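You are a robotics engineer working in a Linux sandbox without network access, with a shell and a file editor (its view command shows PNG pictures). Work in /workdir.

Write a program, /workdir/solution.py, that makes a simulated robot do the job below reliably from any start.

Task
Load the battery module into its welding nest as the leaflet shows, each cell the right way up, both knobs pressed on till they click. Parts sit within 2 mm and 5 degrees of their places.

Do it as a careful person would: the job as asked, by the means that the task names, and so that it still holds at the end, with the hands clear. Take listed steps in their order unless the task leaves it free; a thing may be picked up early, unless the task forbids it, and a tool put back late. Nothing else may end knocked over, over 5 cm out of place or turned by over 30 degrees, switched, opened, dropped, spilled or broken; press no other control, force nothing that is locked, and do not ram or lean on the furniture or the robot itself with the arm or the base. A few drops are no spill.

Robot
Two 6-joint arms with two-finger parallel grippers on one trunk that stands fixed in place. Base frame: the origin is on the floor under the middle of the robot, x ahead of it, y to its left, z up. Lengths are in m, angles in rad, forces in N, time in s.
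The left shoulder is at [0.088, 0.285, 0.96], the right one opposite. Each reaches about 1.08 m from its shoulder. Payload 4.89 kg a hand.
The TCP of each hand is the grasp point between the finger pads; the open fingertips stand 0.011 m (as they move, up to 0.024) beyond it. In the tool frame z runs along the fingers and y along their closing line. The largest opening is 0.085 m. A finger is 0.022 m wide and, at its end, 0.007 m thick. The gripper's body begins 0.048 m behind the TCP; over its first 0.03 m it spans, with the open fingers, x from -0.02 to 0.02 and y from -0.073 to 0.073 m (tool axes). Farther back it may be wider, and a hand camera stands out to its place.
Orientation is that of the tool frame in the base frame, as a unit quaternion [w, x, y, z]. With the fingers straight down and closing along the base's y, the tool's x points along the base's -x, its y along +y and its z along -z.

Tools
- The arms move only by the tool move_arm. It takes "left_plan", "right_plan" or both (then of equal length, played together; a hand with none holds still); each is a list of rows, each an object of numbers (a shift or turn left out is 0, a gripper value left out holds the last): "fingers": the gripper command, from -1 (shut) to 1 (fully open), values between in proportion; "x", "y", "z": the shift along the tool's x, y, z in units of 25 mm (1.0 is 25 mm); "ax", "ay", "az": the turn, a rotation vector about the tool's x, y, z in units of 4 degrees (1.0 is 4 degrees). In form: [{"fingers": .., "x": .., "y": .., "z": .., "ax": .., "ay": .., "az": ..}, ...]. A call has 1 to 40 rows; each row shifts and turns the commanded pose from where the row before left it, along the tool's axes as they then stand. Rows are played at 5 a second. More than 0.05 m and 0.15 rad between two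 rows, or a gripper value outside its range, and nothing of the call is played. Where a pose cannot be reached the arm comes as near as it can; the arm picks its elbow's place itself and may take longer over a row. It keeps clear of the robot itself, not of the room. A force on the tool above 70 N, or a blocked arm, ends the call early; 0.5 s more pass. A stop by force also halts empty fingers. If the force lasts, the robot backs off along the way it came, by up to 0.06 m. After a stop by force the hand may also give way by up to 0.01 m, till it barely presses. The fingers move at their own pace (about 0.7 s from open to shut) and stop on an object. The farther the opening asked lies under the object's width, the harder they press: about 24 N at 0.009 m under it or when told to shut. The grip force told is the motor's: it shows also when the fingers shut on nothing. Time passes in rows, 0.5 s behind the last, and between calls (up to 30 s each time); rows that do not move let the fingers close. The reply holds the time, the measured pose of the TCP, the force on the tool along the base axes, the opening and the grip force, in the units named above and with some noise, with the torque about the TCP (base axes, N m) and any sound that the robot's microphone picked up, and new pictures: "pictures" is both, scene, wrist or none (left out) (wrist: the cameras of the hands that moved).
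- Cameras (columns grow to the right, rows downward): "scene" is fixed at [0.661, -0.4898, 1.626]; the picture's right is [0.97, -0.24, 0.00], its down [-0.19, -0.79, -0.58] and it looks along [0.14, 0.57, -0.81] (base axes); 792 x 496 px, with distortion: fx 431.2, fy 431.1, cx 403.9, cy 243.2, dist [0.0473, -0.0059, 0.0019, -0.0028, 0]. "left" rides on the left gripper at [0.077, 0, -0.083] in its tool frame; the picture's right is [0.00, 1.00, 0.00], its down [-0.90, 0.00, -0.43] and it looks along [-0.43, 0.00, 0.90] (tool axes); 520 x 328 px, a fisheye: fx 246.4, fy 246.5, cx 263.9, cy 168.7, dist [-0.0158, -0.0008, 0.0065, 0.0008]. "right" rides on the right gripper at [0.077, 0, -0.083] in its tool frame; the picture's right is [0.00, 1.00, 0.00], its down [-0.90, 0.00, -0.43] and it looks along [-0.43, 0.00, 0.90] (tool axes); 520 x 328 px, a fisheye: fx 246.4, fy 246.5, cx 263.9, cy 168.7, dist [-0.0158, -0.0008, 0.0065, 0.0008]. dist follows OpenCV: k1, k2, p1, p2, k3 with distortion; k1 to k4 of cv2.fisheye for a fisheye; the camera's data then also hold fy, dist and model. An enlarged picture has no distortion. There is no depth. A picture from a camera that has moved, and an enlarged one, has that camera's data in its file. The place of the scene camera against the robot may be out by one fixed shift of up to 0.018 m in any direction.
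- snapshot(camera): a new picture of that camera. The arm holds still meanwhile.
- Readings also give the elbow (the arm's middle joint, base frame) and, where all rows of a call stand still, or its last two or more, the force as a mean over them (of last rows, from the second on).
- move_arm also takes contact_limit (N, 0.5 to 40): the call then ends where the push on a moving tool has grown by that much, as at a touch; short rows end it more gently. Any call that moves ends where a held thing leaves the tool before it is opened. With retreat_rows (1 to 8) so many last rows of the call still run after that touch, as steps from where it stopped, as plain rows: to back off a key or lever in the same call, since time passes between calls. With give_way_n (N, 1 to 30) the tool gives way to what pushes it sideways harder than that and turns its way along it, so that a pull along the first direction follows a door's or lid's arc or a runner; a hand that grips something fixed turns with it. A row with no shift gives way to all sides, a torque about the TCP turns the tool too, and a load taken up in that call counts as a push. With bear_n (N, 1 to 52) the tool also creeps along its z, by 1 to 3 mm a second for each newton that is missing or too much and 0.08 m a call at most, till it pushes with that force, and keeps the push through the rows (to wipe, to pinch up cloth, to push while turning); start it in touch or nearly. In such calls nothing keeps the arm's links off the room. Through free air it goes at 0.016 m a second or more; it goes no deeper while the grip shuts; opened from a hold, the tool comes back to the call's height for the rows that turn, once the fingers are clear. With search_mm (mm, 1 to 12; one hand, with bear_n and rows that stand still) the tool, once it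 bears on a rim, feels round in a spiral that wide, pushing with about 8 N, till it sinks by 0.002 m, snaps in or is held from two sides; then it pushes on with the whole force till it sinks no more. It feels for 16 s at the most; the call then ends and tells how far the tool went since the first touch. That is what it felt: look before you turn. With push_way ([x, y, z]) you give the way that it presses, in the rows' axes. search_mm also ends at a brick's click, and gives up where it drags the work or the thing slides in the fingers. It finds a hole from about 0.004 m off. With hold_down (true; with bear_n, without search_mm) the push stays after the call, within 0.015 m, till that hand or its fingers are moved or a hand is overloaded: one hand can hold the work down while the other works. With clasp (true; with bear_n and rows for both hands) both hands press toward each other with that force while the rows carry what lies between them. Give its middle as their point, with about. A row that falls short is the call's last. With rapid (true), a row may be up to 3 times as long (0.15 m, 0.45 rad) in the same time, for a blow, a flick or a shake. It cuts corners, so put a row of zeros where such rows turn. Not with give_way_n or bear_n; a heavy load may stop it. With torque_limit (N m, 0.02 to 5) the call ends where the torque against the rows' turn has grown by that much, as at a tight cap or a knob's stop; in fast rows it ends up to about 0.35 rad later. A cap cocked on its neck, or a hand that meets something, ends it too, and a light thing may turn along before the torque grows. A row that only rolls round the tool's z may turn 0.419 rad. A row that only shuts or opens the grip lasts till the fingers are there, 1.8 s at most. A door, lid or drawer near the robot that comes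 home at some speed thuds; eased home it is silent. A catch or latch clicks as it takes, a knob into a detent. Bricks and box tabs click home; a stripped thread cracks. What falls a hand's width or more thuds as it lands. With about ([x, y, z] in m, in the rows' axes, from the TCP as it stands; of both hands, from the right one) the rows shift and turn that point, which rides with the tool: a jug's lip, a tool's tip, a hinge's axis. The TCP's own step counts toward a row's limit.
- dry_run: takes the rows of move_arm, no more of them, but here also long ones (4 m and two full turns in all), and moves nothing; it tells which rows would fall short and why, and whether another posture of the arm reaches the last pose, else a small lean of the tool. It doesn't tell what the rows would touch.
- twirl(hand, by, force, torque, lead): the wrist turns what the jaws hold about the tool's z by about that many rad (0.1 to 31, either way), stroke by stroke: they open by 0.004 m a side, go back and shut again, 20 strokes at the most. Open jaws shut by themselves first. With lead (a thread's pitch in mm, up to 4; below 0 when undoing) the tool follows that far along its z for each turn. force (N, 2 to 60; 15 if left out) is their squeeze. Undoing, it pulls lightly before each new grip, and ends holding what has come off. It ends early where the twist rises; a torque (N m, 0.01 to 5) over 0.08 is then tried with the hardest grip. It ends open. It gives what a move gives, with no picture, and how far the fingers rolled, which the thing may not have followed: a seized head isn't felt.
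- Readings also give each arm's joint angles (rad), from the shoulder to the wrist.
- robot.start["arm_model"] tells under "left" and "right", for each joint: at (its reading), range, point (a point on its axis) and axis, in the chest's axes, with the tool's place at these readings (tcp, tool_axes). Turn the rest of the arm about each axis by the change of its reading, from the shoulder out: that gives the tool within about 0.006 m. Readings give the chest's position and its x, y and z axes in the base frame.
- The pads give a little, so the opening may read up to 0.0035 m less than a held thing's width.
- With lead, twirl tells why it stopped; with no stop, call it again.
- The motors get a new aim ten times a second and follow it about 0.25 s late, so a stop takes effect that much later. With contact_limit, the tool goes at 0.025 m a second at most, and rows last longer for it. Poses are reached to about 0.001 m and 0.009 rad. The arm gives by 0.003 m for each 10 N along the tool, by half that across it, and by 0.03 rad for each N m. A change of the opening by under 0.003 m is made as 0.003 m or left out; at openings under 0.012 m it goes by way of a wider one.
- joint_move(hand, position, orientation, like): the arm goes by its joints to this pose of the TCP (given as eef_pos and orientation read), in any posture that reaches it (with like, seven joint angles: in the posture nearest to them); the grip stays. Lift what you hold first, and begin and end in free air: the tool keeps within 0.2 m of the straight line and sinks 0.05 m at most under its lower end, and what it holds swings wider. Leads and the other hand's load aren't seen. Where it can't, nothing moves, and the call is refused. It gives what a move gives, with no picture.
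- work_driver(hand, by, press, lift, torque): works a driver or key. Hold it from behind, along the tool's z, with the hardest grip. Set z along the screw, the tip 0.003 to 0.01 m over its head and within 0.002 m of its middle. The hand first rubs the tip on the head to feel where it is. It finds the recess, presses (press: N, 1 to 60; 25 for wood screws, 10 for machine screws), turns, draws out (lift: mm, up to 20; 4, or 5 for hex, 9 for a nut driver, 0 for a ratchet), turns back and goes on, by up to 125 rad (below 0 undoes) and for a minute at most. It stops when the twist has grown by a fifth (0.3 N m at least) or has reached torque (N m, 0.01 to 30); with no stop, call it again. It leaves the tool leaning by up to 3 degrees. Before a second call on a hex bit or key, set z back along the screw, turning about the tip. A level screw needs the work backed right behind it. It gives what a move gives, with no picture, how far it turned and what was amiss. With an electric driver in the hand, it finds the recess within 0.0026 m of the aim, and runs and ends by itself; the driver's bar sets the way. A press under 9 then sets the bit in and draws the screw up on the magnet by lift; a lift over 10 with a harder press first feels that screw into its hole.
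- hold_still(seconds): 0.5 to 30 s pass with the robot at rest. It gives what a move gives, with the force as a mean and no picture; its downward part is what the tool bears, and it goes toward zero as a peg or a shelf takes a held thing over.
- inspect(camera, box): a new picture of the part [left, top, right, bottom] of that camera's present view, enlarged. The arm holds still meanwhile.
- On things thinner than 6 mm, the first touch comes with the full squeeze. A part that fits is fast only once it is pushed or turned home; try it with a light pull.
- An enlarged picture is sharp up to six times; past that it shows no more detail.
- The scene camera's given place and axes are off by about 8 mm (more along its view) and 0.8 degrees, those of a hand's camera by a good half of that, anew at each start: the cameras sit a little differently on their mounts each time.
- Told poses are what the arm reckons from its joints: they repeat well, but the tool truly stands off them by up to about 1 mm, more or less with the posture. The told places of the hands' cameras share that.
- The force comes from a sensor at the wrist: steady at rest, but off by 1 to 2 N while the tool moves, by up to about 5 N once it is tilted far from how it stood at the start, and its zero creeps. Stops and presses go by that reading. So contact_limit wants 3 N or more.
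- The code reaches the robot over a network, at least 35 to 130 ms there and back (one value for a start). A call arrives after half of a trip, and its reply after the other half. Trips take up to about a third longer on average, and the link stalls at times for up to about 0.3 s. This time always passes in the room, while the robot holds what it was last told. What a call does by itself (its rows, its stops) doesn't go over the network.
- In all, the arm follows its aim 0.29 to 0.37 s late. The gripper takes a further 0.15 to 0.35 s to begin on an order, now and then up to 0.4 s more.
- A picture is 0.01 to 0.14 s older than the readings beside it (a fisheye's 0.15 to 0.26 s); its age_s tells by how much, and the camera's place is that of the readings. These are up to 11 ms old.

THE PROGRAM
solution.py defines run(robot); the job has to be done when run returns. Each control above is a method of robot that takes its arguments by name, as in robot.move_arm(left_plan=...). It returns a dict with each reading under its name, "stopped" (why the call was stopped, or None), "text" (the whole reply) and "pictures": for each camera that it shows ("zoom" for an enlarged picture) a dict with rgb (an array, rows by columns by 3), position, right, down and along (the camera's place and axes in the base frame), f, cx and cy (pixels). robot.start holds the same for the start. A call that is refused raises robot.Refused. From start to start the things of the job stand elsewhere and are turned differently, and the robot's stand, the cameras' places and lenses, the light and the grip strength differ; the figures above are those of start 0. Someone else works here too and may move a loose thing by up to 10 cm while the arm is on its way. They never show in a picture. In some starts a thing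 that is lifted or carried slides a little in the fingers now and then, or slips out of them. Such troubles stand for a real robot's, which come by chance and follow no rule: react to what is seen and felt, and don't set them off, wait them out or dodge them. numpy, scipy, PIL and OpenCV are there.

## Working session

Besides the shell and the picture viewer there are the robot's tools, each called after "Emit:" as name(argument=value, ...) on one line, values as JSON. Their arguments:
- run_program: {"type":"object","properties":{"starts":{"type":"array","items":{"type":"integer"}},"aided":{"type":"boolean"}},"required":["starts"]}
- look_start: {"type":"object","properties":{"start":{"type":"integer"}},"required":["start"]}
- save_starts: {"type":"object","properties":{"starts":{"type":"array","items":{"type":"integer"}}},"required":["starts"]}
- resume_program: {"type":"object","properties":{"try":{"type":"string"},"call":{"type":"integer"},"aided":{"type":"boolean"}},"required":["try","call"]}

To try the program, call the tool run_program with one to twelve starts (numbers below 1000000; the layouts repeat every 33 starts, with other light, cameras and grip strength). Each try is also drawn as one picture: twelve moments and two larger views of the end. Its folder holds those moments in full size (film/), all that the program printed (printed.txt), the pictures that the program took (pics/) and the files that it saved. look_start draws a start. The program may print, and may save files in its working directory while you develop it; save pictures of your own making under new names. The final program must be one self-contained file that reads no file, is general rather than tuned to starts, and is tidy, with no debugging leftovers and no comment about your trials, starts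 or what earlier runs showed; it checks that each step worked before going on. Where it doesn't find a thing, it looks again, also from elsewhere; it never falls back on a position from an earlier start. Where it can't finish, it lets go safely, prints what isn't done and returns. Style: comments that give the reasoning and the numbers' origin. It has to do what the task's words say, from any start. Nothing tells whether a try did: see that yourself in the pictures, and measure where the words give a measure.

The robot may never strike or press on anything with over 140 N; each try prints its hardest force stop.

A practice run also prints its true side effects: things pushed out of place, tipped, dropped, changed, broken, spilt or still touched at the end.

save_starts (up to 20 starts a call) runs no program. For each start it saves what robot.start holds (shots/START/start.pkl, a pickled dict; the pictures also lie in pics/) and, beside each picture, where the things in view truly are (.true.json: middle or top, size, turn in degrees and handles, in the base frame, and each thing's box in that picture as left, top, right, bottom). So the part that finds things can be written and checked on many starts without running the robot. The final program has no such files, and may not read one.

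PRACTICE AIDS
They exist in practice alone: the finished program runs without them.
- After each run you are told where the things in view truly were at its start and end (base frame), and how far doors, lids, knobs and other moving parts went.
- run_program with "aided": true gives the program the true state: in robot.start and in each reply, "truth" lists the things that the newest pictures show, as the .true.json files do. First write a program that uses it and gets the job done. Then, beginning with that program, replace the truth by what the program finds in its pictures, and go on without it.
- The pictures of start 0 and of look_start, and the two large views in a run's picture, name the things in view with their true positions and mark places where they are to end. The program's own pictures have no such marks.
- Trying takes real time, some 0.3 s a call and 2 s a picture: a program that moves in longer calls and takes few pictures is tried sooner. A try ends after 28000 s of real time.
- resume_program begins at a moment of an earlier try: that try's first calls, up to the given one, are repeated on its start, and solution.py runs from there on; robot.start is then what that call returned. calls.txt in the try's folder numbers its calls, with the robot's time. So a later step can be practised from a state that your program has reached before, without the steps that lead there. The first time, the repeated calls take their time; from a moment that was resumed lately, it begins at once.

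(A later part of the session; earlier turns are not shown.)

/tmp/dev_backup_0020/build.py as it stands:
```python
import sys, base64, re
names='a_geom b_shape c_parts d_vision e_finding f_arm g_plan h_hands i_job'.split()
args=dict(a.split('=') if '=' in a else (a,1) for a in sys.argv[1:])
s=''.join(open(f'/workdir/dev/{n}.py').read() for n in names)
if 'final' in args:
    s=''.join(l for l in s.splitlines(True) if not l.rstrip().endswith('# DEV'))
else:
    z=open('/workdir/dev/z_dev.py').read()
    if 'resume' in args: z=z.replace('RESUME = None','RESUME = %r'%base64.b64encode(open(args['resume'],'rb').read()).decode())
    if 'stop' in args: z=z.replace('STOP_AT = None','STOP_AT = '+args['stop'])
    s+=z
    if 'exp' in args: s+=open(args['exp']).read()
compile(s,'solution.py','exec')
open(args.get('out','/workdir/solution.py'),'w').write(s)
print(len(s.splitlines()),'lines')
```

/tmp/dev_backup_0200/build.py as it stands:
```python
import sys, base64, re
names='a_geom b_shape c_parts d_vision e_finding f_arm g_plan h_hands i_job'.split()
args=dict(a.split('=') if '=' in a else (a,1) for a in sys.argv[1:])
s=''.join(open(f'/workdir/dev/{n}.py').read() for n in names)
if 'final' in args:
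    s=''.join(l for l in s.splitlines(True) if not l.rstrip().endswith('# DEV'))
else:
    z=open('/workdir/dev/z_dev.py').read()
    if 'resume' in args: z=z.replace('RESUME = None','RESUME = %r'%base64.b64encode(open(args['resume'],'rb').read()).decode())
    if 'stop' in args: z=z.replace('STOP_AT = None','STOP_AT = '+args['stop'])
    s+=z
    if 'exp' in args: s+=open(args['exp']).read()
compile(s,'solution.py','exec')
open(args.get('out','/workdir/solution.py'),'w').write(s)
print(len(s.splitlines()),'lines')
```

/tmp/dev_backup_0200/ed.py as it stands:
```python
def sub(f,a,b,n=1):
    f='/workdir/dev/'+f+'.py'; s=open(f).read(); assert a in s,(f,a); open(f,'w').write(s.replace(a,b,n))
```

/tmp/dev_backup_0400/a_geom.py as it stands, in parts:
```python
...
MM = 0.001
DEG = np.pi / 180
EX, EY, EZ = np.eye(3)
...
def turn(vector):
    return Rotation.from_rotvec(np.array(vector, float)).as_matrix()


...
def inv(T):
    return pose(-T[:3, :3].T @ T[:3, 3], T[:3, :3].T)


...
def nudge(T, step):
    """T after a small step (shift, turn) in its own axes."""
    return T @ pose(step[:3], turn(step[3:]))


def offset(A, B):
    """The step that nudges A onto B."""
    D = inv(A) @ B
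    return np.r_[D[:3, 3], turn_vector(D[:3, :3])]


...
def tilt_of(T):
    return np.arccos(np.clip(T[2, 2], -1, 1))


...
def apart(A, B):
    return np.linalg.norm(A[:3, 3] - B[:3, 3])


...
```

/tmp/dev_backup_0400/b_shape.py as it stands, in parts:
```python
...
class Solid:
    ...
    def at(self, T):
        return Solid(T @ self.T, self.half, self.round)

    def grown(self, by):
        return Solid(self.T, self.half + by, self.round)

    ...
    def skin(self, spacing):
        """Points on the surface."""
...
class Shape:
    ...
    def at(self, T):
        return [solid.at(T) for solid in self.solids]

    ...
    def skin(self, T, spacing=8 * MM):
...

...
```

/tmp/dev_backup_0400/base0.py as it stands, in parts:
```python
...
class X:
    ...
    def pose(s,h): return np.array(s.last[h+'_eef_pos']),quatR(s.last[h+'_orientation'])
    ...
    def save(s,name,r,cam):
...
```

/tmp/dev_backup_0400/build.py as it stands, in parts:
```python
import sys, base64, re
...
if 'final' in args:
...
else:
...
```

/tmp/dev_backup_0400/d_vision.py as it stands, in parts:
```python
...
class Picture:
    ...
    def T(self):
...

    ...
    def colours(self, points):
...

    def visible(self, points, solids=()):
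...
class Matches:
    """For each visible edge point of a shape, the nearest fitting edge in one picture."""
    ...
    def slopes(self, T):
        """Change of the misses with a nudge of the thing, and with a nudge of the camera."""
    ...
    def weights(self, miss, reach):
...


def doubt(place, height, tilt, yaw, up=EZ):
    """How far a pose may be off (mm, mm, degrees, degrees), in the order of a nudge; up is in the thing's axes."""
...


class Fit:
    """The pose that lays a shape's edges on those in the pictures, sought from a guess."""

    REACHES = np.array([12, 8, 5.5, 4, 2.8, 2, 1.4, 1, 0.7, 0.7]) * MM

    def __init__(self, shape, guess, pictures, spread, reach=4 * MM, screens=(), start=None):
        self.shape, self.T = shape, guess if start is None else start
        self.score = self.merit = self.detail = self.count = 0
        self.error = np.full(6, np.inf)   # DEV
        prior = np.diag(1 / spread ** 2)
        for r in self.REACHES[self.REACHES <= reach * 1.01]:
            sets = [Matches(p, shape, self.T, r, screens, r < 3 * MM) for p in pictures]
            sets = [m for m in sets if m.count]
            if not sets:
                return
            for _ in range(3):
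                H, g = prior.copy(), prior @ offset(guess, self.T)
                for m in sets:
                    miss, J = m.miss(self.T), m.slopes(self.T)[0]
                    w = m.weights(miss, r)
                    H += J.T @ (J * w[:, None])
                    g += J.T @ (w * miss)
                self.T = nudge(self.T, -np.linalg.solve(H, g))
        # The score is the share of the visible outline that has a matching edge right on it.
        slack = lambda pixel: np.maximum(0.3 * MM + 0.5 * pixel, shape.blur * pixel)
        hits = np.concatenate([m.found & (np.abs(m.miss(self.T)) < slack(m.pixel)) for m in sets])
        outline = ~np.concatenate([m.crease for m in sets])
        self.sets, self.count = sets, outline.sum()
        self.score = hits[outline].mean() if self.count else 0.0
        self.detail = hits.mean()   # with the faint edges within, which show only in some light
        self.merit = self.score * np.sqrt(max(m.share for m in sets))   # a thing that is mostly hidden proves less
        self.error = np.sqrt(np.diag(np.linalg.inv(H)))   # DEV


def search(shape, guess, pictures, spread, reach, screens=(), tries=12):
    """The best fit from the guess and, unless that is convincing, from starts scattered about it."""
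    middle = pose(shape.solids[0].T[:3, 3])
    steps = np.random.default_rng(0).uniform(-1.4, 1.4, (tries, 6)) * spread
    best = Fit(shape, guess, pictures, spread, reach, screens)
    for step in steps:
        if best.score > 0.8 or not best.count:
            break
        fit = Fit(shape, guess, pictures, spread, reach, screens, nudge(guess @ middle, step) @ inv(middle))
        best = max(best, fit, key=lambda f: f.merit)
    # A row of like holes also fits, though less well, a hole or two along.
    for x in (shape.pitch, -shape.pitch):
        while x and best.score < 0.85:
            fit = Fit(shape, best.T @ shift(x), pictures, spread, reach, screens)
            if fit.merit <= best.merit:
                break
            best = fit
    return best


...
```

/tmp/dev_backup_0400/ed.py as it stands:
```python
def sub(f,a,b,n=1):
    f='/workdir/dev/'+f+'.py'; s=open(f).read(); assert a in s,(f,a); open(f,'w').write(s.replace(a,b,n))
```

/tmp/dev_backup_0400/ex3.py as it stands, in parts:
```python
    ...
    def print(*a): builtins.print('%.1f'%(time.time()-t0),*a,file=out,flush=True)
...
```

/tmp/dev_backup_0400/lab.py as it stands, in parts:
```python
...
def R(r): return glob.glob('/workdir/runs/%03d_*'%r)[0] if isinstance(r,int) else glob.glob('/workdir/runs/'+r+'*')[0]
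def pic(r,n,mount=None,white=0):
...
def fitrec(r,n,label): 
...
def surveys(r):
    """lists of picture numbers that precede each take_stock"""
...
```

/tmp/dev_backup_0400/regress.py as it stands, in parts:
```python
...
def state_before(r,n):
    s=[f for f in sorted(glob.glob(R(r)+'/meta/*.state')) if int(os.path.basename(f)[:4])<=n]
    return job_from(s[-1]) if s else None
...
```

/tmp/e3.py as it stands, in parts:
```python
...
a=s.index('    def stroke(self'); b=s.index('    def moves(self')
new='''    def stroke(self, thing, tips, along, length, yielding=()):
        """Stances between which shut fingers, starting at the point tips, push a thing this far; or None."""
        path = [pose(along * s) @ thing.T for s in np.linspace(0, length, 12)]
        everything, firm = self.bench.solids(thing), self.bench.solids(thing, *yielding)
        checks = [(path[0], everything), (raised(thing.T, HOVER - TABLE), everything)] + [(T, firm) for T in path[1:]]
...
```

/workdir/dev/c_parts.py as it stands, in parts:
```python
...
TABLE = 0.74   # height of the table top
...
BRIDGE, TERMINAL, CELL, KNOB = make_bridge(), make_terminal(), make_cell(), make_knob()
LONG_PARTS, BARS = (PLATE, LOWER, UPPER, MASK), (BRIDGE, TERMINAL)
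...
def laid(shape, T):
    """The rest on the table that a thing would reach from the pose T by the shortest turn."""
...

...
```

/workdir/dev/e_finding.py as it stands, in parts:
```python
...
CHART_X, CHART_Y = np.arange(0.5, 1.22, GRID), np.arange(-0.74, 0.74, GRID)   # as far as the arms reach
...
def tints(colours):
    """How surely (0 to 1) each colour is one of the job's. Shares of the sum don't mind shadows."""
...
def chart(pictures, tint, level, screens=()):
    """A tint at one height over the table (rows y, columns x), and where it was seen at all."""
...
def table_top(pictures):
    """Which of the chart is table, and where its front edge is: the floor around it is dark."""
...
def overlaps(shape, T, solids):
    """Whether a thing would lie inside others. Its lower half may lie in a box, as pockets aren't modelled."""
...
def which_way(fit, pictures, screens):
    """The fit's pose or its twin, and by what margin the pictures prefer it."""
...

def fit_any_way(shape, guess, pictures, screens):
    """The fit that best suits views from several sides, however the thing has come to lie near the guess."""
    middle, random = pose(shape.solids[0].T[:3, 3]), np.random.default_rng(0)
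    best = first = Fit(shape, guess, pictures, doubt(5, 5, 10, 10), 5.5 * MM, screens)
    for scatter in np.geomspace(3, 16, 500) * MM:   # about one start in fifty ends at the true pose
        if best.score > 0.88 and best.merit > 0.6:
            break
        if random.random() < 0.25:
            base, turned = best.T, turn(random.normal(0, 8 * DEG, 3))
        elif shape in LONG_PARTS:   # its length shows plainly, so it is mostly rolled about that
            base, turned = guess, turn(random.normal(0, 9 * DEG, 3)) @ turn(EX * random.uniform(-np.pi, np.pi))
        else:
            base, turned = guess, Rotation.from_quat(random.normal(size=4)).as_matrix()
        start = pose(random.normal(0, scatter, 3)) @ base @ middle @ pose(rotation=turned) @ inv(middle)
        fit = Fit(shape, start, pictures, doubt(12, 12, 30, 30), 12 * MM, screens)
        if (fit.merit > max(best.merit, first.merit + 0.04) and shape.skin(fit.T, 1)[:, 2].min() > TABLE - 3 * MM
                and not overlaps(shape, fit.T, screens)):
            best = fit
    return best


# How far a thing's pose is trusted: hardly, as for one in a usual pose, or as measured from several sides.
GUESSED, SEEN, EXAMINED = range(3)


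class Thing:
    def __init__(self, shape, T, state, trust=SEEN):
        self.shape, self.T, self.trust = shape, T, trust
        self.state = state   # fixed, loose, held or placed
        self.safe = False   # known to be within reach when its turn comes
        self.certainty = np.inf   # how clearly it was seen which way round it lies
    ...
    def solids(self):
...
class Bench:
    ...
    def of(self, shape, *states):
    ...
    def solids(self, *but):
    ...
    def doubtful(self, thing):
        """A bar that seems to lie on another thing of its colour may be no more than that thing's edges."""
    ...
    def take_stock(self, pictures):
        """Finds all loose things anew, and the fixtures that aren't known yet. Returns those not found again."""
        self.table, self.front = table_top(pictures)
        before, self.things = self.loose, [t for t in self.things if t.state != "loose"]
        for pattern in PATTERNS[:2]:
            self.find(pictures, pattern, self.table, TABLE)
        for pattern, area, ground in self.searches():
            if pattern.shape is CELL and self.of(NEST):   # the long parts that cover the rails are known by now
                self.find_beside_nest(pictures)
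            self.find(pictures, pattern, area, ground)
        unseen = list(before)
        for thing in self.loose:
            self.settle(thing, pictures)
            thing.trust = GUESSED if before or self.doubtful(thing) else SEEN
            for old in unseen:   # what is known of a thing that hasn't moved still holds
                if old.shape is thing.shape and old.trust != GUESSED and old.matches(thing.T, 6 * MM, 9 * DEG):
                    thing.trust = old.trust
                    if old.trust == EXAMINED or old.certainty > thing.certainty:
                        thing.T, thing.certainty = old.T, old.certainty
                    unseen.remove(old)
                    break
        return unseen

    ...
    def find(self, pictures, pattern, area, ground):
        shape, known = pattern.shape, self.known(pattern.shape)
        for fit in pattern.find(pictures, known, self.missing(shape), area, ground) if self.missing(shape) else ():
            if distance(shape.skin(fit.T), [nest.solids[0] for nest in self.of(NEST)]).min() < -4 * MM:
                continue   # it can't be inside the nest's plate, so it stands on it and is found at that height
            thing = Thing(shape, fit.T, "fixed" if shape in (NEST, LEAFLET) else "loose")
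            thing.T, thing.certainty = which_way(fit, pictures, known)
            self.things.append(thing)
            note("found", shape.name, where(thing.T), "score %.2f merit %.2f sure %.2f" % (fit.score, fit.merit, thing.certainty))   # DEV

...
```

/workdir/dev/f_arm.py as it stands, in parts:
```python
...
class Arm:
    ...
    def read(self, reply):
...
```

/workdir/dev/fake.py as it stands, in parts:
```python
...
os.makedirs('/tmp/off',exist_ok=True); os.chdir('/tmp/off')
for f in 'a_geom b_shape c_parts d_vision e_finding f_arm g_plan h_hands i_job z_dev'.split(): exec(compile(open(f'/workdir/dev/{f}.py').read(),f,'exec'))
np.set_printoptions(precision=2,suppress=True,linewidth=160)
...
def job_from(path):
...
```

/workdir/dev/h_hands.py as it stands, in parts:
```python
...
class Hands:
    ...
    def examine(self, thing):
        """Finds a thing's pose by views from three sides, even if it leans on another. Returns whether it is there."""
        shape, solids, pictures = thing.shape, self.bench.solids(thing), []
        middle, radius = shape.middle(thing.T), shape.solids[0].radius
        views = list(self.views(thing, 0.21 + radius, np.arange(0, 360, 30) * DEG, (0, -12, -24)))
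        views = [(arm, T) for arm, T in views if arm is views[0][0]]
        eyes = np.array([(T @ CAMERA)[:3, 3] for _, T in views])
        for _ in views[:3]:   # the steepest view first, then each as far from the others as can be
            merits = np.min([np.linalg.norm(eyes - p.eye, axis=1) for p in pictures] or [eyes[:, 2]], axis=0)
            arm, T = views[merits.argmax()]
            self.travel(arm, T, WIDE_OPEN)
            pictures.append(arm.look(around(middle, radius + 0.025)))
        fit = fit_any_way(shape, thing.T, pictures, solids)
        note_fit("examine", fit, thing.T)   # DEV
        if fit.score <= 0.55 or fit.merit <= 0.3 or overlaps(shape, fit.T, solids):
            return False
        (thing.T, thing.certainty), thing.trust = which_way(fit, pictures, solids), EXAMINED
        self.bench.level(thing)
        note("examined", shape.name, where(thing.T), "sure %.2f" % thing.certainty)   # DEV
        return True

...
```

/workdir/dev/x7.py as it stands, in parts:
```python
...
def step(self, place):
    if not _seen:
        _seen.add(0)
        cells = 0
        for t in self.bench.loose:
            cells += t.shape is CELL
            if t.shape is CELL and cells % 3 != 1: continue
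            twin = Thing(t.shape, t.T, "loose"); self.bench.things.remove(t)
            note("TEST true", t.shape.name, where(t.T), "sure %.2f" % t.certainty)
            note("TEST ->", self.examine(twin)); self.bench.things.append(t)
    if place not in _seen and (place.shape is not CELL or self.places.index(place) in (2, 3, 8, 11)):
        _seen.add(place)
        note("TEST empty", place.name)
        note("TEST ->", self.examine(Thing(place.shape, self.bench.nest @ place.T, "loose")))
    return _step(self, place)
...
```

```bash
cd /workdir && export OPENBLAS_NUM_THREADS=1 && grep -a "found lower\|found upper\|found insul\|found rails" runs/043_start135/log.txt | head -8 | cut -c1-150; python3 - <<'EOF'
import sys; sys.argv=['x']
exec(open('/workdir/dev/regress.py').read())
r='043_start135'
ps=[pic(r,k) for k in surveys(r)[0]]
t,f=table_top(ps); print(f, [ (round(CHART_Y[i],3),t[i].any()) for i in range(1,len(CHART_Y)) if t[i].any()!=t[i-1].any()])
d=chart(ps,'dark',TABLE+0.024)[0]
ims=[np.uint8(np.clip(p.image,0,2)**0.7*200) for p in ps[:4]]
ims=[cv2.resize(i,(400,400)) for i in ims]
c=np.uint8(255*np.dstack([d,d*t,t*0.3+0*d]).clip(0,1))[::-1].transpose(1,0,2)[::-1]
Image.fromarray(np.vstack([np.hstack(ims),cv2.resize(c,(1600,780))])).save('/workdir/view/a.png')
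EOF
```

```text
  52 c28 t53 found insulating plate (736.2 -324.6 751.6) yaw -88.4 tilt 0.6 score 1.00 merit 1.00 sure inf
  53 c28 t53 found upper cell frame (825.7 -360.2 750.8) yaw -90.0 tilt 1.8 score 0.98 merit 0.97 sure 0.20
 104 c28 t53 found lower cell frame (774.8 -713.0 754.7) yaw -179.8 tilt 20.5 score 0.74 merit 0.41 sure inf
 105 c28 t53 found rails (829.8 -360.0 739.9) yaw 0.0 tilt 0.1 score 0.66 merit 0.50
1080 c205 t836 found upper cell frame (826.0 -360.6 750.4) yaw -90.3 tilt 0.6 score 0.90 merit 0.85 sure 0.25
1091 c205 t836 found lower cell frame (905.7 -337.4 749.6) yaw -89.4 tilt 0.6 score 0.75 merit 0.74 sure inf
1912 c484 t1639 found upper cell frame (825.9 -360.4 749.7) yaw -90.6 tilt 0.9 score 0.96 merit 0.90 sure 0.20
0.5840000000000001 [(np.float64(0.512), np.False_), (np.float64(0.686), np.True_)]
```

View /workdir/view/a.png

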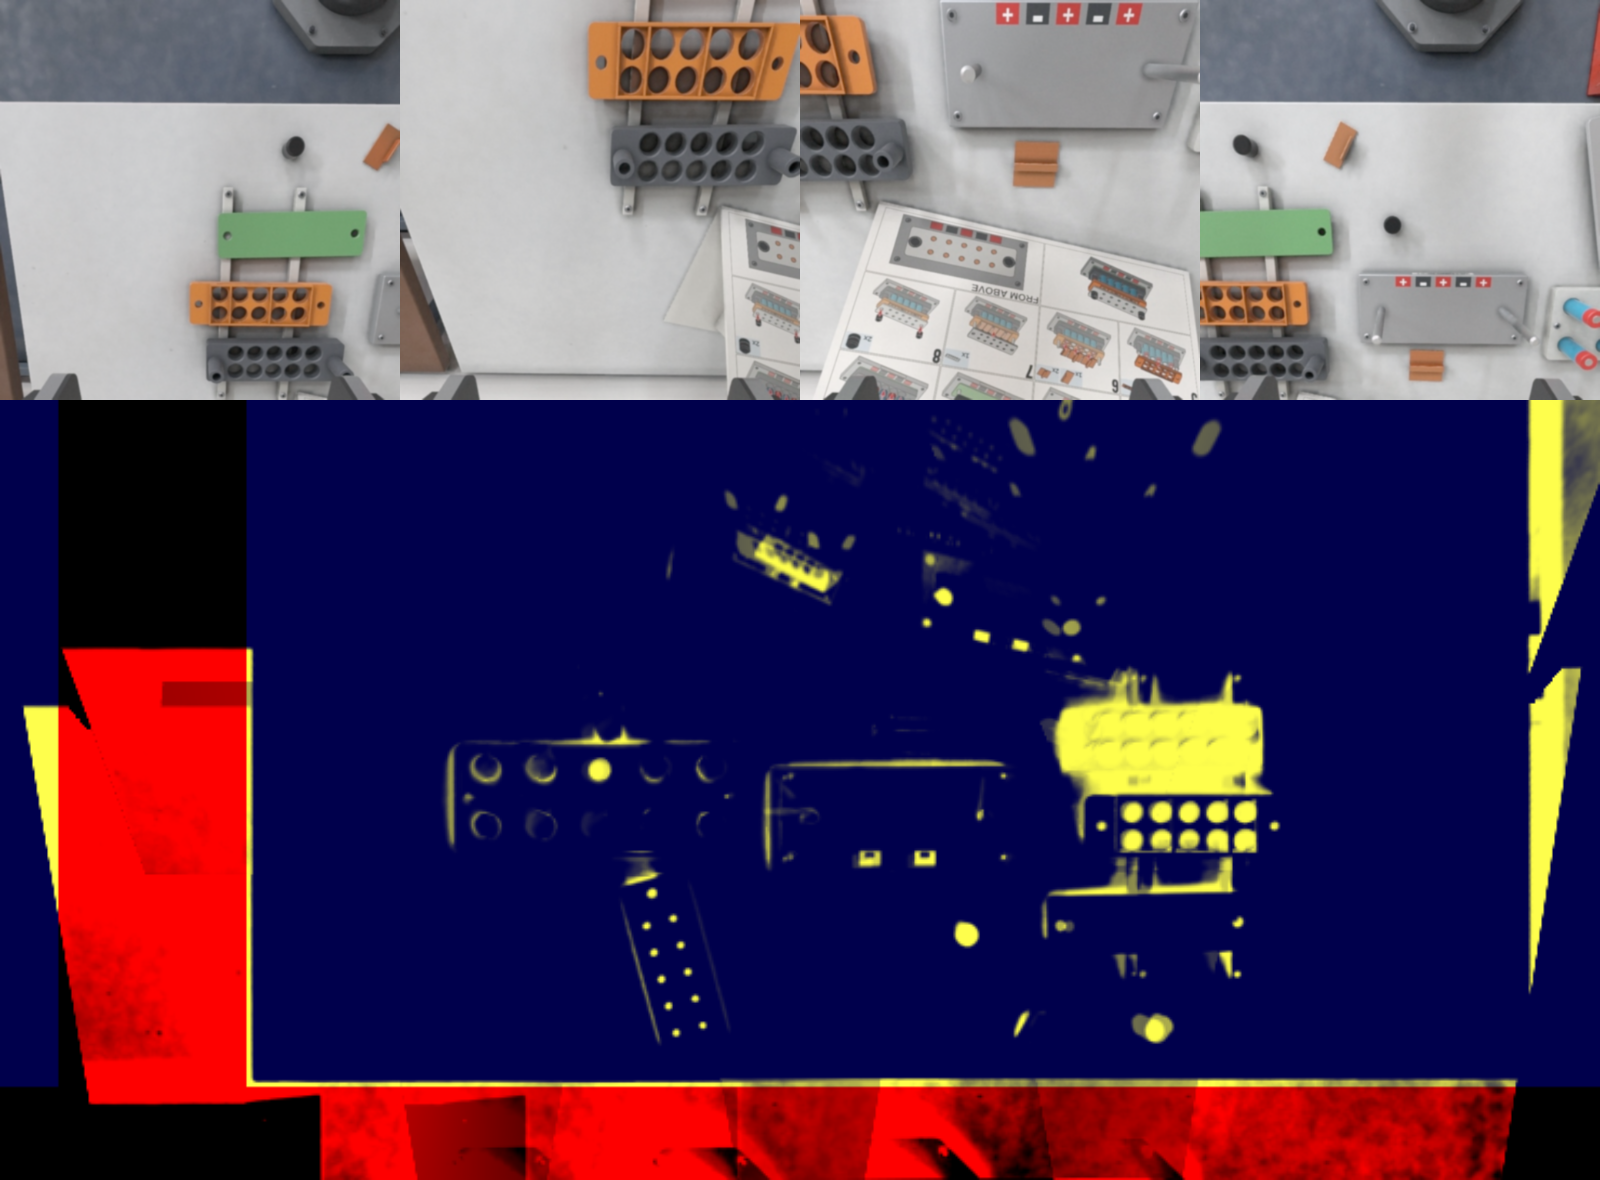

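```bash
cd /workdir && export OPENBLAS_NUM_THREADS=1 && cp -r dev /tmp/dev_backup_0520 && cat > /tmp/e6.py <<'EOF'
exec(open('/workdir/dev/ed.py').read())
s=open('/workdir/dev/d_vision.py').read()
a=s.index('class Fit:'); b=s.index('def search(')
new='''class Fit:
    """The pose that lays a shape's edges on those in the pictures, sought from a guess.

    With play, each picture may show the thing about that far aside, as the hand's told poses are out by that."""

    REACHES = np.array([12, 8, 5.5, 4, 2.8, 2, 1.4, 1, 0.7, 0.7]) * MM

    def __init__(self, shape, guess, pictures, spread, reach=4 * MM, screens=(), start=None, play=0.001 * MM):
        self.shape, self.T = shape, guess if start is None else start
        self.score = self.merit = self.detail = self.count = 0
        self.error = np.full(6, np.inf)   # DEV
        asides = np.zeros((len(pictures), 3))
        prior = np.diag(1 / np.r_[spread, np.full(asides.size, play)] ** 2)
        shown = lambda i: self.T @ pose(asides[i])
        for r in self.REACHES[self.REACHES <= reach * 1.01]:
            sets = (Matches(p, shape, shown(i), r, screens, r < 3 * MM) for i, p in enumerate(pictures))
            sets = {i: m for i, m in enumerate(sets) if m.count}
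            if not sets:
                return
            for _ in range(3):
                H, g = prior.copy(), prior @ np.r_[offset(guess, self.T), asides.ravel()]
                for i, m in sets.items():
                    miss, J = m.miss(shown(i)), np.zeros((m.count, len(g)))
                    J[:, :6] = m.slopes(shown(i))[0]
                    J[:, 3 * i + 6:3 * i + 9] = J[:, :3]
                    w = m.weights(miss, r)
                    H += J.T @ (J * w[:, None])
                    g += J.T @ (w * miss)
                step = -np.linalg.solve(H, g)
                self.T, asides = nudge(self.T, step[:6]), asides + step[6:].reshape(-1, 3)
        # The score is the share of the visible outline that has a matching edge right on it.
        slack = lambda pixel: np.maximum(0.3 * MM + 0.5 * pixel, shape.blur * pixel)
        hits = np.concatenate([m.found & (np.abs(m.miss(shown(i))) < slack(m.pixel)) for i, m in sets.items()])
        self.sets = list(sets.values())
        outline = ~np.concatenate([m.crease for m in self.sets])
        self.count = outline.sum()
        self.score = hits[outline].mean() if self.count else 0.0
        self.detail = hits.mean()   # with the faint edges within, which show only in some light
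        self.merit = self.score * np.sqrt(max(m.share for m in self.sets))   # what is mostly hidden proves less
        self.error = np.sqrt(np.diag(np.linalg.inv(H)))[:6]   # DEV


'''
open('/workdir/dev/d_vision.py','w').write(s[:a]+new+s[b:])
sub('e_finding','''    best = first = Fit(shape, guess, pictures, doubt(5, 5, 10, 10), 5.5 * MM, screens)
    for scatter in np.geomspace(3, 16, 500) * MM:   # about one start in fifty ends at the true pose
        if best.score > 0.88 and best.merit > 0.6:''','''    best = first = Fit(shape, guess, pictures, doubt(5, 5, 10, 10), 5.5 * MM, screens, play=PLAY)
    for scatter in np.geomspace(3, 16, STARTS) * MM:   # about one start in fifty ends at the true pose
        if best.score > 0.88 and best.merit > 0.6:''')
sub('e_finding','''doubt(12, 12, 30, 30), 12 * MM, screens)''','''doubt(12, 12, 30, 30), 12 * MM, screens, play=PLAY)''')
sub('e_finding','''def fit_any_way(''','''PLAY, STARTS = 0.4 * MM, 300


def fit_any_way(''')
EOF
python3 /tmp/e6.py && cat > dev/exam.py <<'EOF'
# offline: recorded three-view examinations
import sys; ARGS=sys.argv[1:]; sys.argv=['x']
exec(open('/workdir/dev/regress.py').read())
def exams(r):
    L=open(R(r)+'/log.txt',errors='ignore').read()
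    for f in sorted(glob.glob(R(r)+'/meta/*_examine.fit')):
        n=int(os.path.basename(f)[:4]); d=fitrec(r,n,'examine'); j=state_before(r,n) or job_from(sorted(glob.glob(R(r)+'/meta/*.state'))[0])
        before=L[:L.index(' c%d t'%n)].split('\n')
        empty=any('TEST empty' in l for l in before[-8:]) and not any('TEST ->' in l for l in before[-3:])
        near=[t for t in j.bench.of(d['shape'],'loose') if apart(t.T,d['guess'])<0.03 or apart(t.T,d['T'])<0.03]
        if not near and not empty: near=j.bench.of(d['shape'],'loose') if d['shape'] is not CELL else []
        yield n,d,[pic(r,k) for k in d['pics']],j.bench.solids(*near[:1]),empty,j
def copper(shape,T,ps,sc):
    out=[]
    for p in ps:
        pts=shape.solids[0].at(T).grown(np.array([-2,-2,0])*MM).skin(3*MM); ok=p.visible(pts,sc)
        if ok.any(): out.append(tints(p.colours(pts[ok]))['warm'].mean())
    return np.round(out,2)
EOF
cat > /tmp/t2.py <<'EOF'
exec(open('/workdir/dev/exam.py').read())
for n,d,ps,sc,empty,j in exams(ARGS[0]):
    sh=d['shape']; out=[]
    for play in (0.001,0.2,0.4,0.8):
        f=Fit(sh,d['T'] if empty else d['guess'],ps,doubt(5,5,10,10),5.5*MM,sc,play=play*MM); out.append('%.2f/%.2f t%.1f z%.1f'%(f.score,f.merit,tilt_of(f.T)/DEG,f.T[2,3]/MM))
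    if not empty or f.score>0.35: print(n,'EMPTY' if empty else 'true ',sh.name[:8],' | '.join(out),copper(sh,f.T,ps,sc) if sh in BARS else '',flush=True)
EOF
(python3 /tmp/t2.py 043_start135 > /tmp/o1 2>&1 & python3 /tmp/t2.py 043_start136 > /tmp/o2 2>&1; wait); python3 /tmp/t2.py 042_start127 > /tmp/o3 2>&1; cat /tmp/o1 /tmp/o2 /tmp/o3
```

```text
47 true  insulati 0.80/0.80 t0.6 z750.2 | 0.81/0.81 t0.6 z750.2 | 0.87/0.87 t0.5 z750.1 | 0.87/0.87 t0.5 z750.0 
53 true  upper ce 0.84/0.79 t0.2 z750.0 | 0.84/0.80 t0.1 z750.0 | 0.84/0.80 t0.1 z750.0 | 0.84/0.79 t0.1 z750.0 
59 true  lower ce 0.14/0.14 t24.2 z756.2 | 0.15/0.15 t23.9 z756.4 | 0.15/0.15 t23.8 z756.4 | 0.15/0.15 t23.8 z756.3 
66 true  welding  0.68/0.68 t0.4 z740.0 | 0.68/0.68 t0.4 z739.9 | 0.84/0.84 t0.3 z739.6 | 0.84/0.84 t0.3 z739.8 
72 true  battery  0.94/0.79 t0.6 z739.5 | 0.94/0.79 t0.4 z739.5 | 0.95/0.80 t0.3 z739.5 | 0.95/0.80 t0.2 z739.4 
78 true  battery  0.80/0.67 t0.2 z739.0 | 0.80/0.66 t0.2 z739.0 | 0.96/0.80 t0.0 z739.6 | 0.96/0.80 t0.1 z739.6 
84 true  battery  0.73/0.61 t1.8 z739.9 | 0.74/0.62 t1.7 z739.9 | 0.94/0.79 t0.5 z739.8 | 0.96/0.81 t0.3 z739.9 
90 true  battery  0.78/0.66 t0.1 z739.3 | 0.79/0.66 t0.1 z739.4 | 0.95/0.80 t0.2 z740.0 | 0.95/0.80 t0.2 z740.0 
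97 true  bridge b 0.84/0.84 t0.5 z740.4 | 0.86/0.86 t0.5 z740.3 | 1.00/1.00 t0.4 z740.2 | 1.00/1.00 t0.3 z739.8 [1.   0.99 0.98]
104 true  bridge b 0.81/0.81 t0.4 z739.8 | 0.83/0.83 t0.4 z739.7 | 0.98/0.98 t0.5 z739.3 | 0.98/0.98 t0.4 z738.9 [1.   0.97 0.96]
111 true  terminal 0.87/0.87 t1.0 z741.1 | 0.99/0.99 t1.1 z740.7 | 0.99/0.99 t1.0 z740.5 | 0.99/0.99 t0.9 z740.3 [0.98 0.99 0.99]
117 true  knob 0.87/0.87 t1.0 z739.9 | 0.90/0.90 t0.6 z739.9 | 0.92/0.92 t0.4 z739.9 | 0.92/0.92 t0.3 z740.0 
123 true  knob 0.90/0.90 t0.6 z740.2 | 0.89/0.89 t0.6 z740.1 | 0.89/0.89 t0.5 z740.1 | 0.89/0.89 t0.5 z740.1 
212 true  lower ce 0.76/0.75 t0.6 z750.7 | 0.85/0.84 t0.5 z750.8 | 0.88/0.87 t0.4 z750.6 | 0.88/0.87 t0.4 z750.3 
491 true  upper ce 0.82/0.81 t0.5 z749.7 | 0.87/0.82 t0.4 z749.8 | 0.89/0.84 t0.4 z749.9 | 0.90/0.85 t0.3 z750.0 
518 EMPTY terminal 0.66/0.58 t26.8 z828.8 | 0.66/0.58 t26.8 z828.9 | 0.77/0.69 t29.3 z829.2 | 0.79/0.72 t29.0 z830.3 [0.4  0.47 0.61]
538 EMPTY bridge b 0.49/0.46 t2.8 z830.4 | 0.49/0.47 t2.8 z830.4 | 0.55/0.51 t3.4 z830.2 | 0.58/0.54 t4.7 z829.5 [0.39 0.41 0.44]
559 EMPTY bridge b 0.49/0.49 t1.1 z836.8 | 0.50/0.50 t0.9 z836.7 | 0.50/0.50 t0.8 z836.7 | 0.54/0.54 t0.7 z836.8 [0.45 0.44 0.45]
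612 true  welding  0.56/0.56 t0.8 z739.4 | 0.58/0.58 t0.5 z739.1 | 0.87/0.87 t0.4 z739.2 | 0.89/0.89 t0.2 z739.5 
640 EMPTY knob 0.71/0.31 t65.6 z831.5 | 0.71/0.31 t65.6 z831.5 | 0.71/0.31 t65.6 z831.5 | 0.71/0.31 t65.6 z831.5 
666 EMPTY knob 0.65/0.42 t120.6 z836.1 | 0.64/0.42 t120.7 z836.1 | 0.62/0.41 t120.7 z836.1 | 0.63/0.44 t120.5 z836.1 
47 true  insulati 0.87/0.87 t0.6 z750.4 | 0.88/0.88 t1.0 z750.3 | 0.88/0.88 t1.0 z750.2 | 0.89/0.89 t0.8 z750.1 
53 true  upper ce 0.82/0.77 t0.4 z749.8 | 0.84/0.79 t0.4 z749.8 | 0.83/0.78 t0.4 z750.0 | 0.83/0.78 t0.3 z750.1 
59 true  lower ce 0.92/0.91 t0.2 z740.5 | 0.95/0.94 t0.2 z740.2 | 0.95/0.94 t0.2 z740.2 | 0.95/0.94 t0.2 z740.1 
66 true  welding  0.90/0.90 t0.6 z740.7 | 0.91/0.91 t0.7 z740.7 | 0.91/0.91 t0.7 z740.6 | 0.92/0.92 t0.7 z740.5 
72 true  battery  0.79/0.79 t0.6 z741.4 | 0.83/0.83 t0.6 z741.3 | 0.83/0.83 t0.6 z741.3 | 0.84/0.84 t0.5 z741.2 
78 true  battery  0.88/0.74 t0.6 z740.6 | 0.94/0.80 t0.3 z740.6 | 0.94/0.80 t0.2 z740.6 | 0.95/0.80 t0.2 z740.6 
84 true  battery  0.94/0.79 t0.2 z740.9 | 0.95/0.80 t0.1 z740.8 | 0.95/0.80 t0.1 z740.8 | 0.94/0.80 t0.2 z740.8 
90 true  battery  0.96/0.80 t0.3 z741.1 | 0.95/0.80 t0.3 z741.0 | 0.95/0.80 t0.2 z741.0 | 0.95/0.80 t0.2 z740.9 
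97 true  bridge b 0.78/0.78 t1.4 z740.0 | 0.84/0.84 t1.5 z740.2 | 0.92/0.92 t1.2 z740.4 | 0.97/0.97 t0.8 z740.1 [0.98 0.99 1.  ]
104 true  bridge b 0.73/0.73 t0.6 z740.5 | 0.91/0.91 t0.6 z740.7 | 0.95/0.95 t0.7 z740.6 | 0.97/0.97 t0.6 z740.2 [1.   0.94 0.99]
111 true  terminal 0.79/0.79 t0.7 z740.7 | 0.96/0.96 t0.4 z740.5 | 0.98/0.98 t0.7 z740.5 | 1.00/1.00 t0.6 z740.4 [0.99 1.   1.  ]
117 true  knob 0.80/0.80 t0.3 z740.0 | 0.88/0.88 t1.1 z740.0 | 0.87/0.87 t0.6 z740.0 | 0.88/0.88 t0.3 z740.1 
123 true  knob 0.85/0.85 t1.4 z739.8 | 0.89/0.89 t0.9 z739.9 | 0.88/0.88 t0.4 z740.0 | 0.88/0.88 t0.3 z740.0 
174 true  insulati 0.82/0.81 t0.9 z749.4 | 0.87/0.87 t1.1 z749.7 | 0.88/0.88 t1.0 z749.7 | 0.87/0.86 t0.8 z749.6 
303 true  battery  0.80/0.80 t83.6 z767.2 | 0.85/0.85 t83.6 z767.1 | 0.93/0.93 t83.6 z767.3 | 0.90/0.90 t83.4 z767.3 
524 EMPTY terminal 0.58/0.49 t8.5 z831.3 | 0.62/0.52 t8.7 z831.3 | 0.61/0.50 t10.8 z830.7 | 0.43/0.43 t9.0 z832.9 [0.32 0.39 0.48]
544 EMPTY bridge b 0.44/0.44 t0.2 z836.6 | 0.44/0.44 t0.2 z836.6 | 0.43/0.43 t0.5 z836.4 | 0.56/0.56 t0.9 z835.4 [0.42 0.42 0.47]
564 EMPTY bridge b 0.50/0.50 t0.5 z836.8 | 0.53/0.53 t0.3 z836.8 | 0.57/0.57 t0.5 z836.9 | 0.58/0.58 t0.3 z836.9 [0.43 0.44 0.46]
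658 EMPTY knob 0.53/0.25 t75.9 z831.7 | 0.54/0.25 t76.0 z831.8 | 0.54/0.25 t76.0 z831.8 | 0.53/0.25 t76.0 z831.7 
87 true  insulati 0.84/0.82 t23.7 z750.3 | 0.86/0.84 t23.7 z750.2 | 0.87/0.85 t23.7 z750.1 | 0.94/0.92 t23.7 z750.0 
93 true  knob 0.76/0.67 t3.5 z739.7 | 0.75/0.65 t3.3 z739.8 | 0.73/0.64 t2.3 z739.8 | 0.75/0.66 t3.3 z739.7 
121 true  insulati 0.81/0.75 t3.3 z739.5 | 0.82/0.76 t3.3 z739.5 | 0.83/0.77 t3.3 z739.5 | 0.83/0.77 t3.3 z739.5 
145 true  insulati 0.71/0.67 t3.5 z739.8 | 0.72/0.67 t3.4 z739.7 | 0.74/0.69 t3.3 z739.7 | 0.77/0.72 t3.1 z739.5 
169 true  insulati 0.81/0.76 t3.3 z739.7 | 0.81/0.76 t3.4 z739.7 | 0.83/0.77 t3.4 z739.7 | 0.83/0.77 t3.4 z739.6 
193 true  insulati 0.79/0.74 t2.1 z739.7 | 0.81/0.76 t2.3 z739.7 | 0.80/0.75 t1.2 z739.6 | 0.81/0.76 t0.4 z739.6 
247 true  insulati 0.82/0.82 t2.8 z739.3 | 0.83/0.83 t3.1 z739.3 | 0.82/0.82 t3.2 z739.3 | 0.83/0.83 t3.2 z739.4 
271 true  insulati 0.78/0.78 t3.7 z739.5 | 0.79/0.79 t3.5 z739.5 | 0.80/0.80 t3.5 z739.6 | 0.80/0.80 t3.3 z739.5 
295 true  insulati 0.77/0.77 t1.8 z738.6 | 0.78/0.78 t1.7 z738.5 | 0.80/0.80 t1.6 z738.5 | 0.85/0.85 t0.1 z738.7 
319 true  insulati 0.79/0.79 t2.2 z738.7 | 0.81/0.81 t1.8 z738.8 | 0.83/0.83 t1.5 z738.8 | 0.87/0.87 t0.4 z739.2 
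```

```bash
cd /workdir && export OPENBLAS_NUM_THREADS=1 && python3 - <<'EOF'
import glob,re,collections,numpy as np
D=collections.defaultdict(list)
for f in glob.glob('runs/0[34][0-9]_*/log.txt'):
    if int(f[5:8]) not in (36,37,41,43): continue
    L=open(f,errors='ignore').read(); 
    m=re.findall(r' c(\d+) t\d+ found (.*?) \(.*merit ([\d.]+)',L)
    for c,n,v in m:
        if c==m[0][0]: D[n].append(float(v))
for n,v in D.items(): print(n,len(v),np.round(np.percentile(v,[0,2,5,10,25,50]),2))
EOF
cat > /tmp/e7.py <<'EOF'
exec(open('/workdir/dev/ed.py').read())
sub('e_finding','''PLAY, STARTS = 0.4 * MM, 300


''','')
s=open('/workdir/dev/e_finding.py').read()
a=s.index('def fit_any_way('); b=s.index('# How far a thing\'s pose is trusted')
new='''def fit_any_way(shape, guess, pictures, screens):
    """The fit that best suits views from several sides, however the thing has come to lie near the guess."""
    middle, random = pose(shape.solids[0].T[:3, 3]), np.random.default_rng(0)
    best = first = Fit(shape, guess, pictures, doubt(5, 5, 10, 10), 5.5 * MM, screens, play=0.8 * MM)
    for scatter in np.geomspace(3, 16, 300) * MM:   # about one start in fifty ends at the true pose
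        if best.score > 0.86 and best.merit > 0.65:
            break
        if random.random() < 0.25:
            base, turned = best.T, turn(random.normal(0, 8 * DEG, 3))
        elif shape in LONG_PARTS:   # its length shows plainly, so it is mostly rolled about that
            base, turned = guess, turn(random.normal(0, 9 * DEG, 3)) @ turn(EX * random.uniform(-np.pi, np.pi))
        else:
            base, turned = guess, Rotation.from_quat(random.normal(size=4)).as_matrix()
        start = pose(random.normal(0, scatter, 3)) @ base @ middle @ pose(rotation=turned) @ inv(middle)
        fit = Fit(shape, start, pictures, doubt(12, 12, 30, 30), 12 * MM, screens, play=0.8 * MM)
        if fit.merit > max(best.merit, first.merit + 0.04) and possible(fit, screens):
            best = fit
    return best


def possible(fit, screens):
    """Whether a thing can lie as fitted. A bar must show copper all over, as an empty bay has much its outline."""
    if fit.merit < 0.1 or fit.shape.skin(fit.T, 1)[:, 2].min() < TABLE - 4 * MM or overlaps(fit.shape, fit.T, screens):
        return False
    sheet = fit.shape.solids[0].at(fit.T).grown(np.array([-2, -2, 0]) * MM).skin(3 * MM)
    copper = (tints(m.picture.colours(sheet))["warm"][m.picture.visible(sheet, screens)] for m in fit.sets)
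    return fit.shape not in BARS or np.r_[0, *copper].mean() > 0.75


'''
open('/workdir/dev/e_finding.py','w').write(s[:a]+new+s[b:])
sub('h_hands','''        if fit.score <= 0.55 or fit.merit <= 0.3 or overlaps(shape, fit.T, solids):
''','''        if fit.score < 0.65 or fit.merit < 0.52 or not possible(fit, solids):
''')
sub('e_finding','''            thing.trust = GUESSED if before or self.doubtful(thing) else SEEN
''','''            thing.trust = GUESSED if before or self.doubtful(thing) else thing.trust
''')
sub('e_finding','''            thing.T, thing.certainty = which_way(fit, pictures, known)
''','''            thing.T, thing.certainty = which_way(fit, pictures, known)
            thing.trust = GUESSED if shape in LONG_PARTS and fit.merit < 0.6 else SEEN
''')
EOF
python3 /tmp/e7.py && python3 dev/build.py && python3 -V
```

```text
nest 38 [0.67 0.68 0.68 0.7  0.73 0.76]
leaflet 38 [0.84 0.86 0.88 0.89 0.89 0.95]
insulating plate 38 [0.95 0.96 0.97 0.98 0.98 0.99]
upper cell frame 38 [0.7  0.78 0.81 0.82 0.84 0.86]
lower cell frame 38 [0.41 0.56 0.61 0.69 0.8  0.86]
welding mask 38 [0.73 0.73 0.74 0.75 0.82 0.89]
cell tray 38 [0.53 0.54 0.55 0.59 0.63 0.78]
rails 38 [0.5  0.52 0.56 0.59 0.64 0.66]
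battery cell 380 [0.61 0.7  0.72 0.73 0.74 0.76]
bridge bus bar 76 [0.64 0.71 0.73 0.79 0.87 0.92]
terminal bus bar 38 [0.51 0.6  0.67 0.76 0.79 0.93]
knob 75 [0.56 0.56 0.58 0.6  0.66 0.78]
2652 lines
Python 3.13.15
```

```bash
cd /workdir
python3 dev/multi.py 041_start124:360:1 041_start127:63:1 041_start133:268:1 037_start117:457:1
```

```text
2666 lines
041_start124 360 909 /workdir/runs/041_start124/meta/0355.state
041_start127 63 216 /workdir/runs/041_start127/meta/0054.state
041_start133 268 678 /workdir/runs/041_start133/meta/0262.state
037_start117 457 1041 /workdir/runs/037_start117/meta/0447.state
```

Emit:
resume_program(try="041_start127", call=63)

```text
start 127: the program ran to its end; ended at 440 s after 87 calls; force stops 0; side effects: none; picture: runs/044_start127/film.png
truly, at the start (base frame, m): insulating plate middle [0.745, -0.26, 0.752], turned -88.0 degrees; lower cell frame middle [1.05, -0.325, 0.769], turned -146.0 degrees; upper cell frame middle [0.826, -0.26, 0.758], turned -90.0 degrees; battery cell middle [0.795, 0.412, 0.775], turned -38.0 degrees; battery cell middle [0.956, 0.282, 0.775], turned -154.0 degrees; battery cell middle [0.828, 0.337, 0.775], turned -90.0 degrees; battery cell middle [0.882, 0.337, 0.775], turned -90.0 degrees; battery cell middle [0.828, 0.285, 0.775], turned -90.0 degrees; battery cell middle [0.882, 0.285, 0.775], turned -90.0 degrees; battery cell middle [0.828, 0.233, 0.775], turned -90.0 degrees; battery cell middle [0.882, 0.233, 0.775], turned -90.0 degrees; battery cell middle [0.785, 0.182, 0.775], turned 57.0 degrees; battery cell middle [0.882, 0.181, 0.775], turned -90.0 degrees; bridge bus bar middle [0.661, -0.07, 0.746], turned -42.0 degrees; bridge bus bar middle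 [0.917, -0.014, 0.746], turned 31.0 degrees; terminal bus bar middle [0.719, 0.067, 0.746], turned -32.0 degrees
truly, at the end (base frame, m): insulating plate middle [0.835, 0.01, 0.757], turned -90.0 degrees; lower cell frame middle [1.05, -0.325, 0.769], turned -146.0 degrees; upper cell frame middle [0.826, -0.26, 0.758], turned -90.0 degrees; battery cell middle [0.795, 0.412, 0.775], turned -38.0 degrees; battery cell middle [0.956, 0.282, 0.775], turned -154.0 degrees; battery cell middle [0.828, 0.337, 0.775], turned -90.0 degrees; battery cell middle [0.882, 0.337, 0.775], turned -90.0 degrees; battery cell middle [0.828, 0.285, 0.775], turned -90.0 degrees; battery cell middle [0.882, 0.285, 0.775], turned -90.0 degrees; battery cell middle [0.828, 0.233, 0.775], turned -90.0 degrees; battery cell middle [0.882, 0.233, 0.775], turned -90.0 degrees; battery cell middle [0.785, 0.182, 0.775], turned 57.0 degrees; battery cell middle [0.882, 0.181, 0.775], turned -90.0 degrees; bridge bus bar middle [0.661, -0.07, 0.746], turned -42.0 degrees; bridge bus bar middle [0.717, -0.009, 0.746], turned 90.0 degrees; terminal bus bar middle [0.719, 0.067, 0.746], turned -32.0 degrees
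Trying again: the insulating plate slipped out of the fingers
```

Emit:
resume_program(try="041_start124", call=360)

```text
start 124: the program ran to its end; ended at 1183 s after 97 calls; force stops 0; side effects: none; picture: runs/045_start124/film.png
truly, at the start (base frame, m): insulating plate middle [0.691, -0.345, 0.752], turned -93.0 degrees; lower cell frame middle [1.057, -0.32, 0.769], turned 106.0 degrees; upper cell frame middle [0.873, -0.263, 0.758], turned -84.0 degrees; battery cell middle [0.828, 0.339, 0.775], turned -90.0 degrees; battery cell middle [0.739, 0.345, 0.775], turned -29.0 degrees; battery cell middle [0.828, 0.287, 0.775], turned -90.0 degrees; battery cell middle [0.882, 0.287, 0.775], turned -90.0 degrees; battery cell middle [0.828, 0.235, 0.775], turned -90.0 degrees; battery cell middle [0.882, 0.235, 0.775], turned -90.0 degrees; battery cell middle [0.828, 0.183, 0.775], turned -90.0 degrees; battery cell middle [0.916, 0.17, 0.775], turned -56.0 degrees; battery cell middle [0.794, 0.131, 0.775], turned -152.0 degrees; battery cell middle [0.882, 0.131, 0.775], turned -90.0 degrees; bridge bus bar middle [0.93, -0.009, 0.746], turned 151.0 degrees; bridge bus bar middle [0.692, 0.057, 0.746], turned 9.0 degrees; terminal bus bar middle [0.668, -0.052, 0.746], turned -35.0 degrees
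truly, at the end (base frame, m): insulating plate middle [0.835, -0.04, 0.757], turned -90.0 degrees; lower cell frame middle [0.835, -0.04, 0.788], turned -90.0 degrees; upper cell frame middle [0.835, -0.04, 0.825], turned -90.0 degrees; battery cell middle [0.848, -0.014, 0.794], turned -60.0 degrees; battery cell middle [0.848, 0.012, 0.794], turned -74.0 degrees; battery cell middle [0.848, -0.066, 0.794], turned -15.0 degrees; battery cell middle [0.822, -0.014, 0.794], turned 2.0 degrees; battery cell middle [0.822, 0.012, 0.794], turned -24.0 degrees; battery cell middle [0.822, -0.04, 0.794], turned -114.0 degrees; battery cell middle [0.848, -0.092, 0.794], turned -61.0 degrees; battery cell middle [0.822, -0.066, 0.794], turned 166.0 degrees; battery cell middle [0.848, -0.04, 0.794], turned -137.0 degrees; battery cell middle [0.822, -0.092, 0.794], turned -113.0 degrees; bridge bus bar middle [0.711, -0.034, 0.746], turned 139.0 degrees; bridge bus bar middle [0.692, 0.057, 0.746], turned 9.0 degrees; terminal bus bar middle [0.835, -0.092, 0.835], turned -91.0 degrees
Trying again: the terminal bus bar is no longer where it was
```

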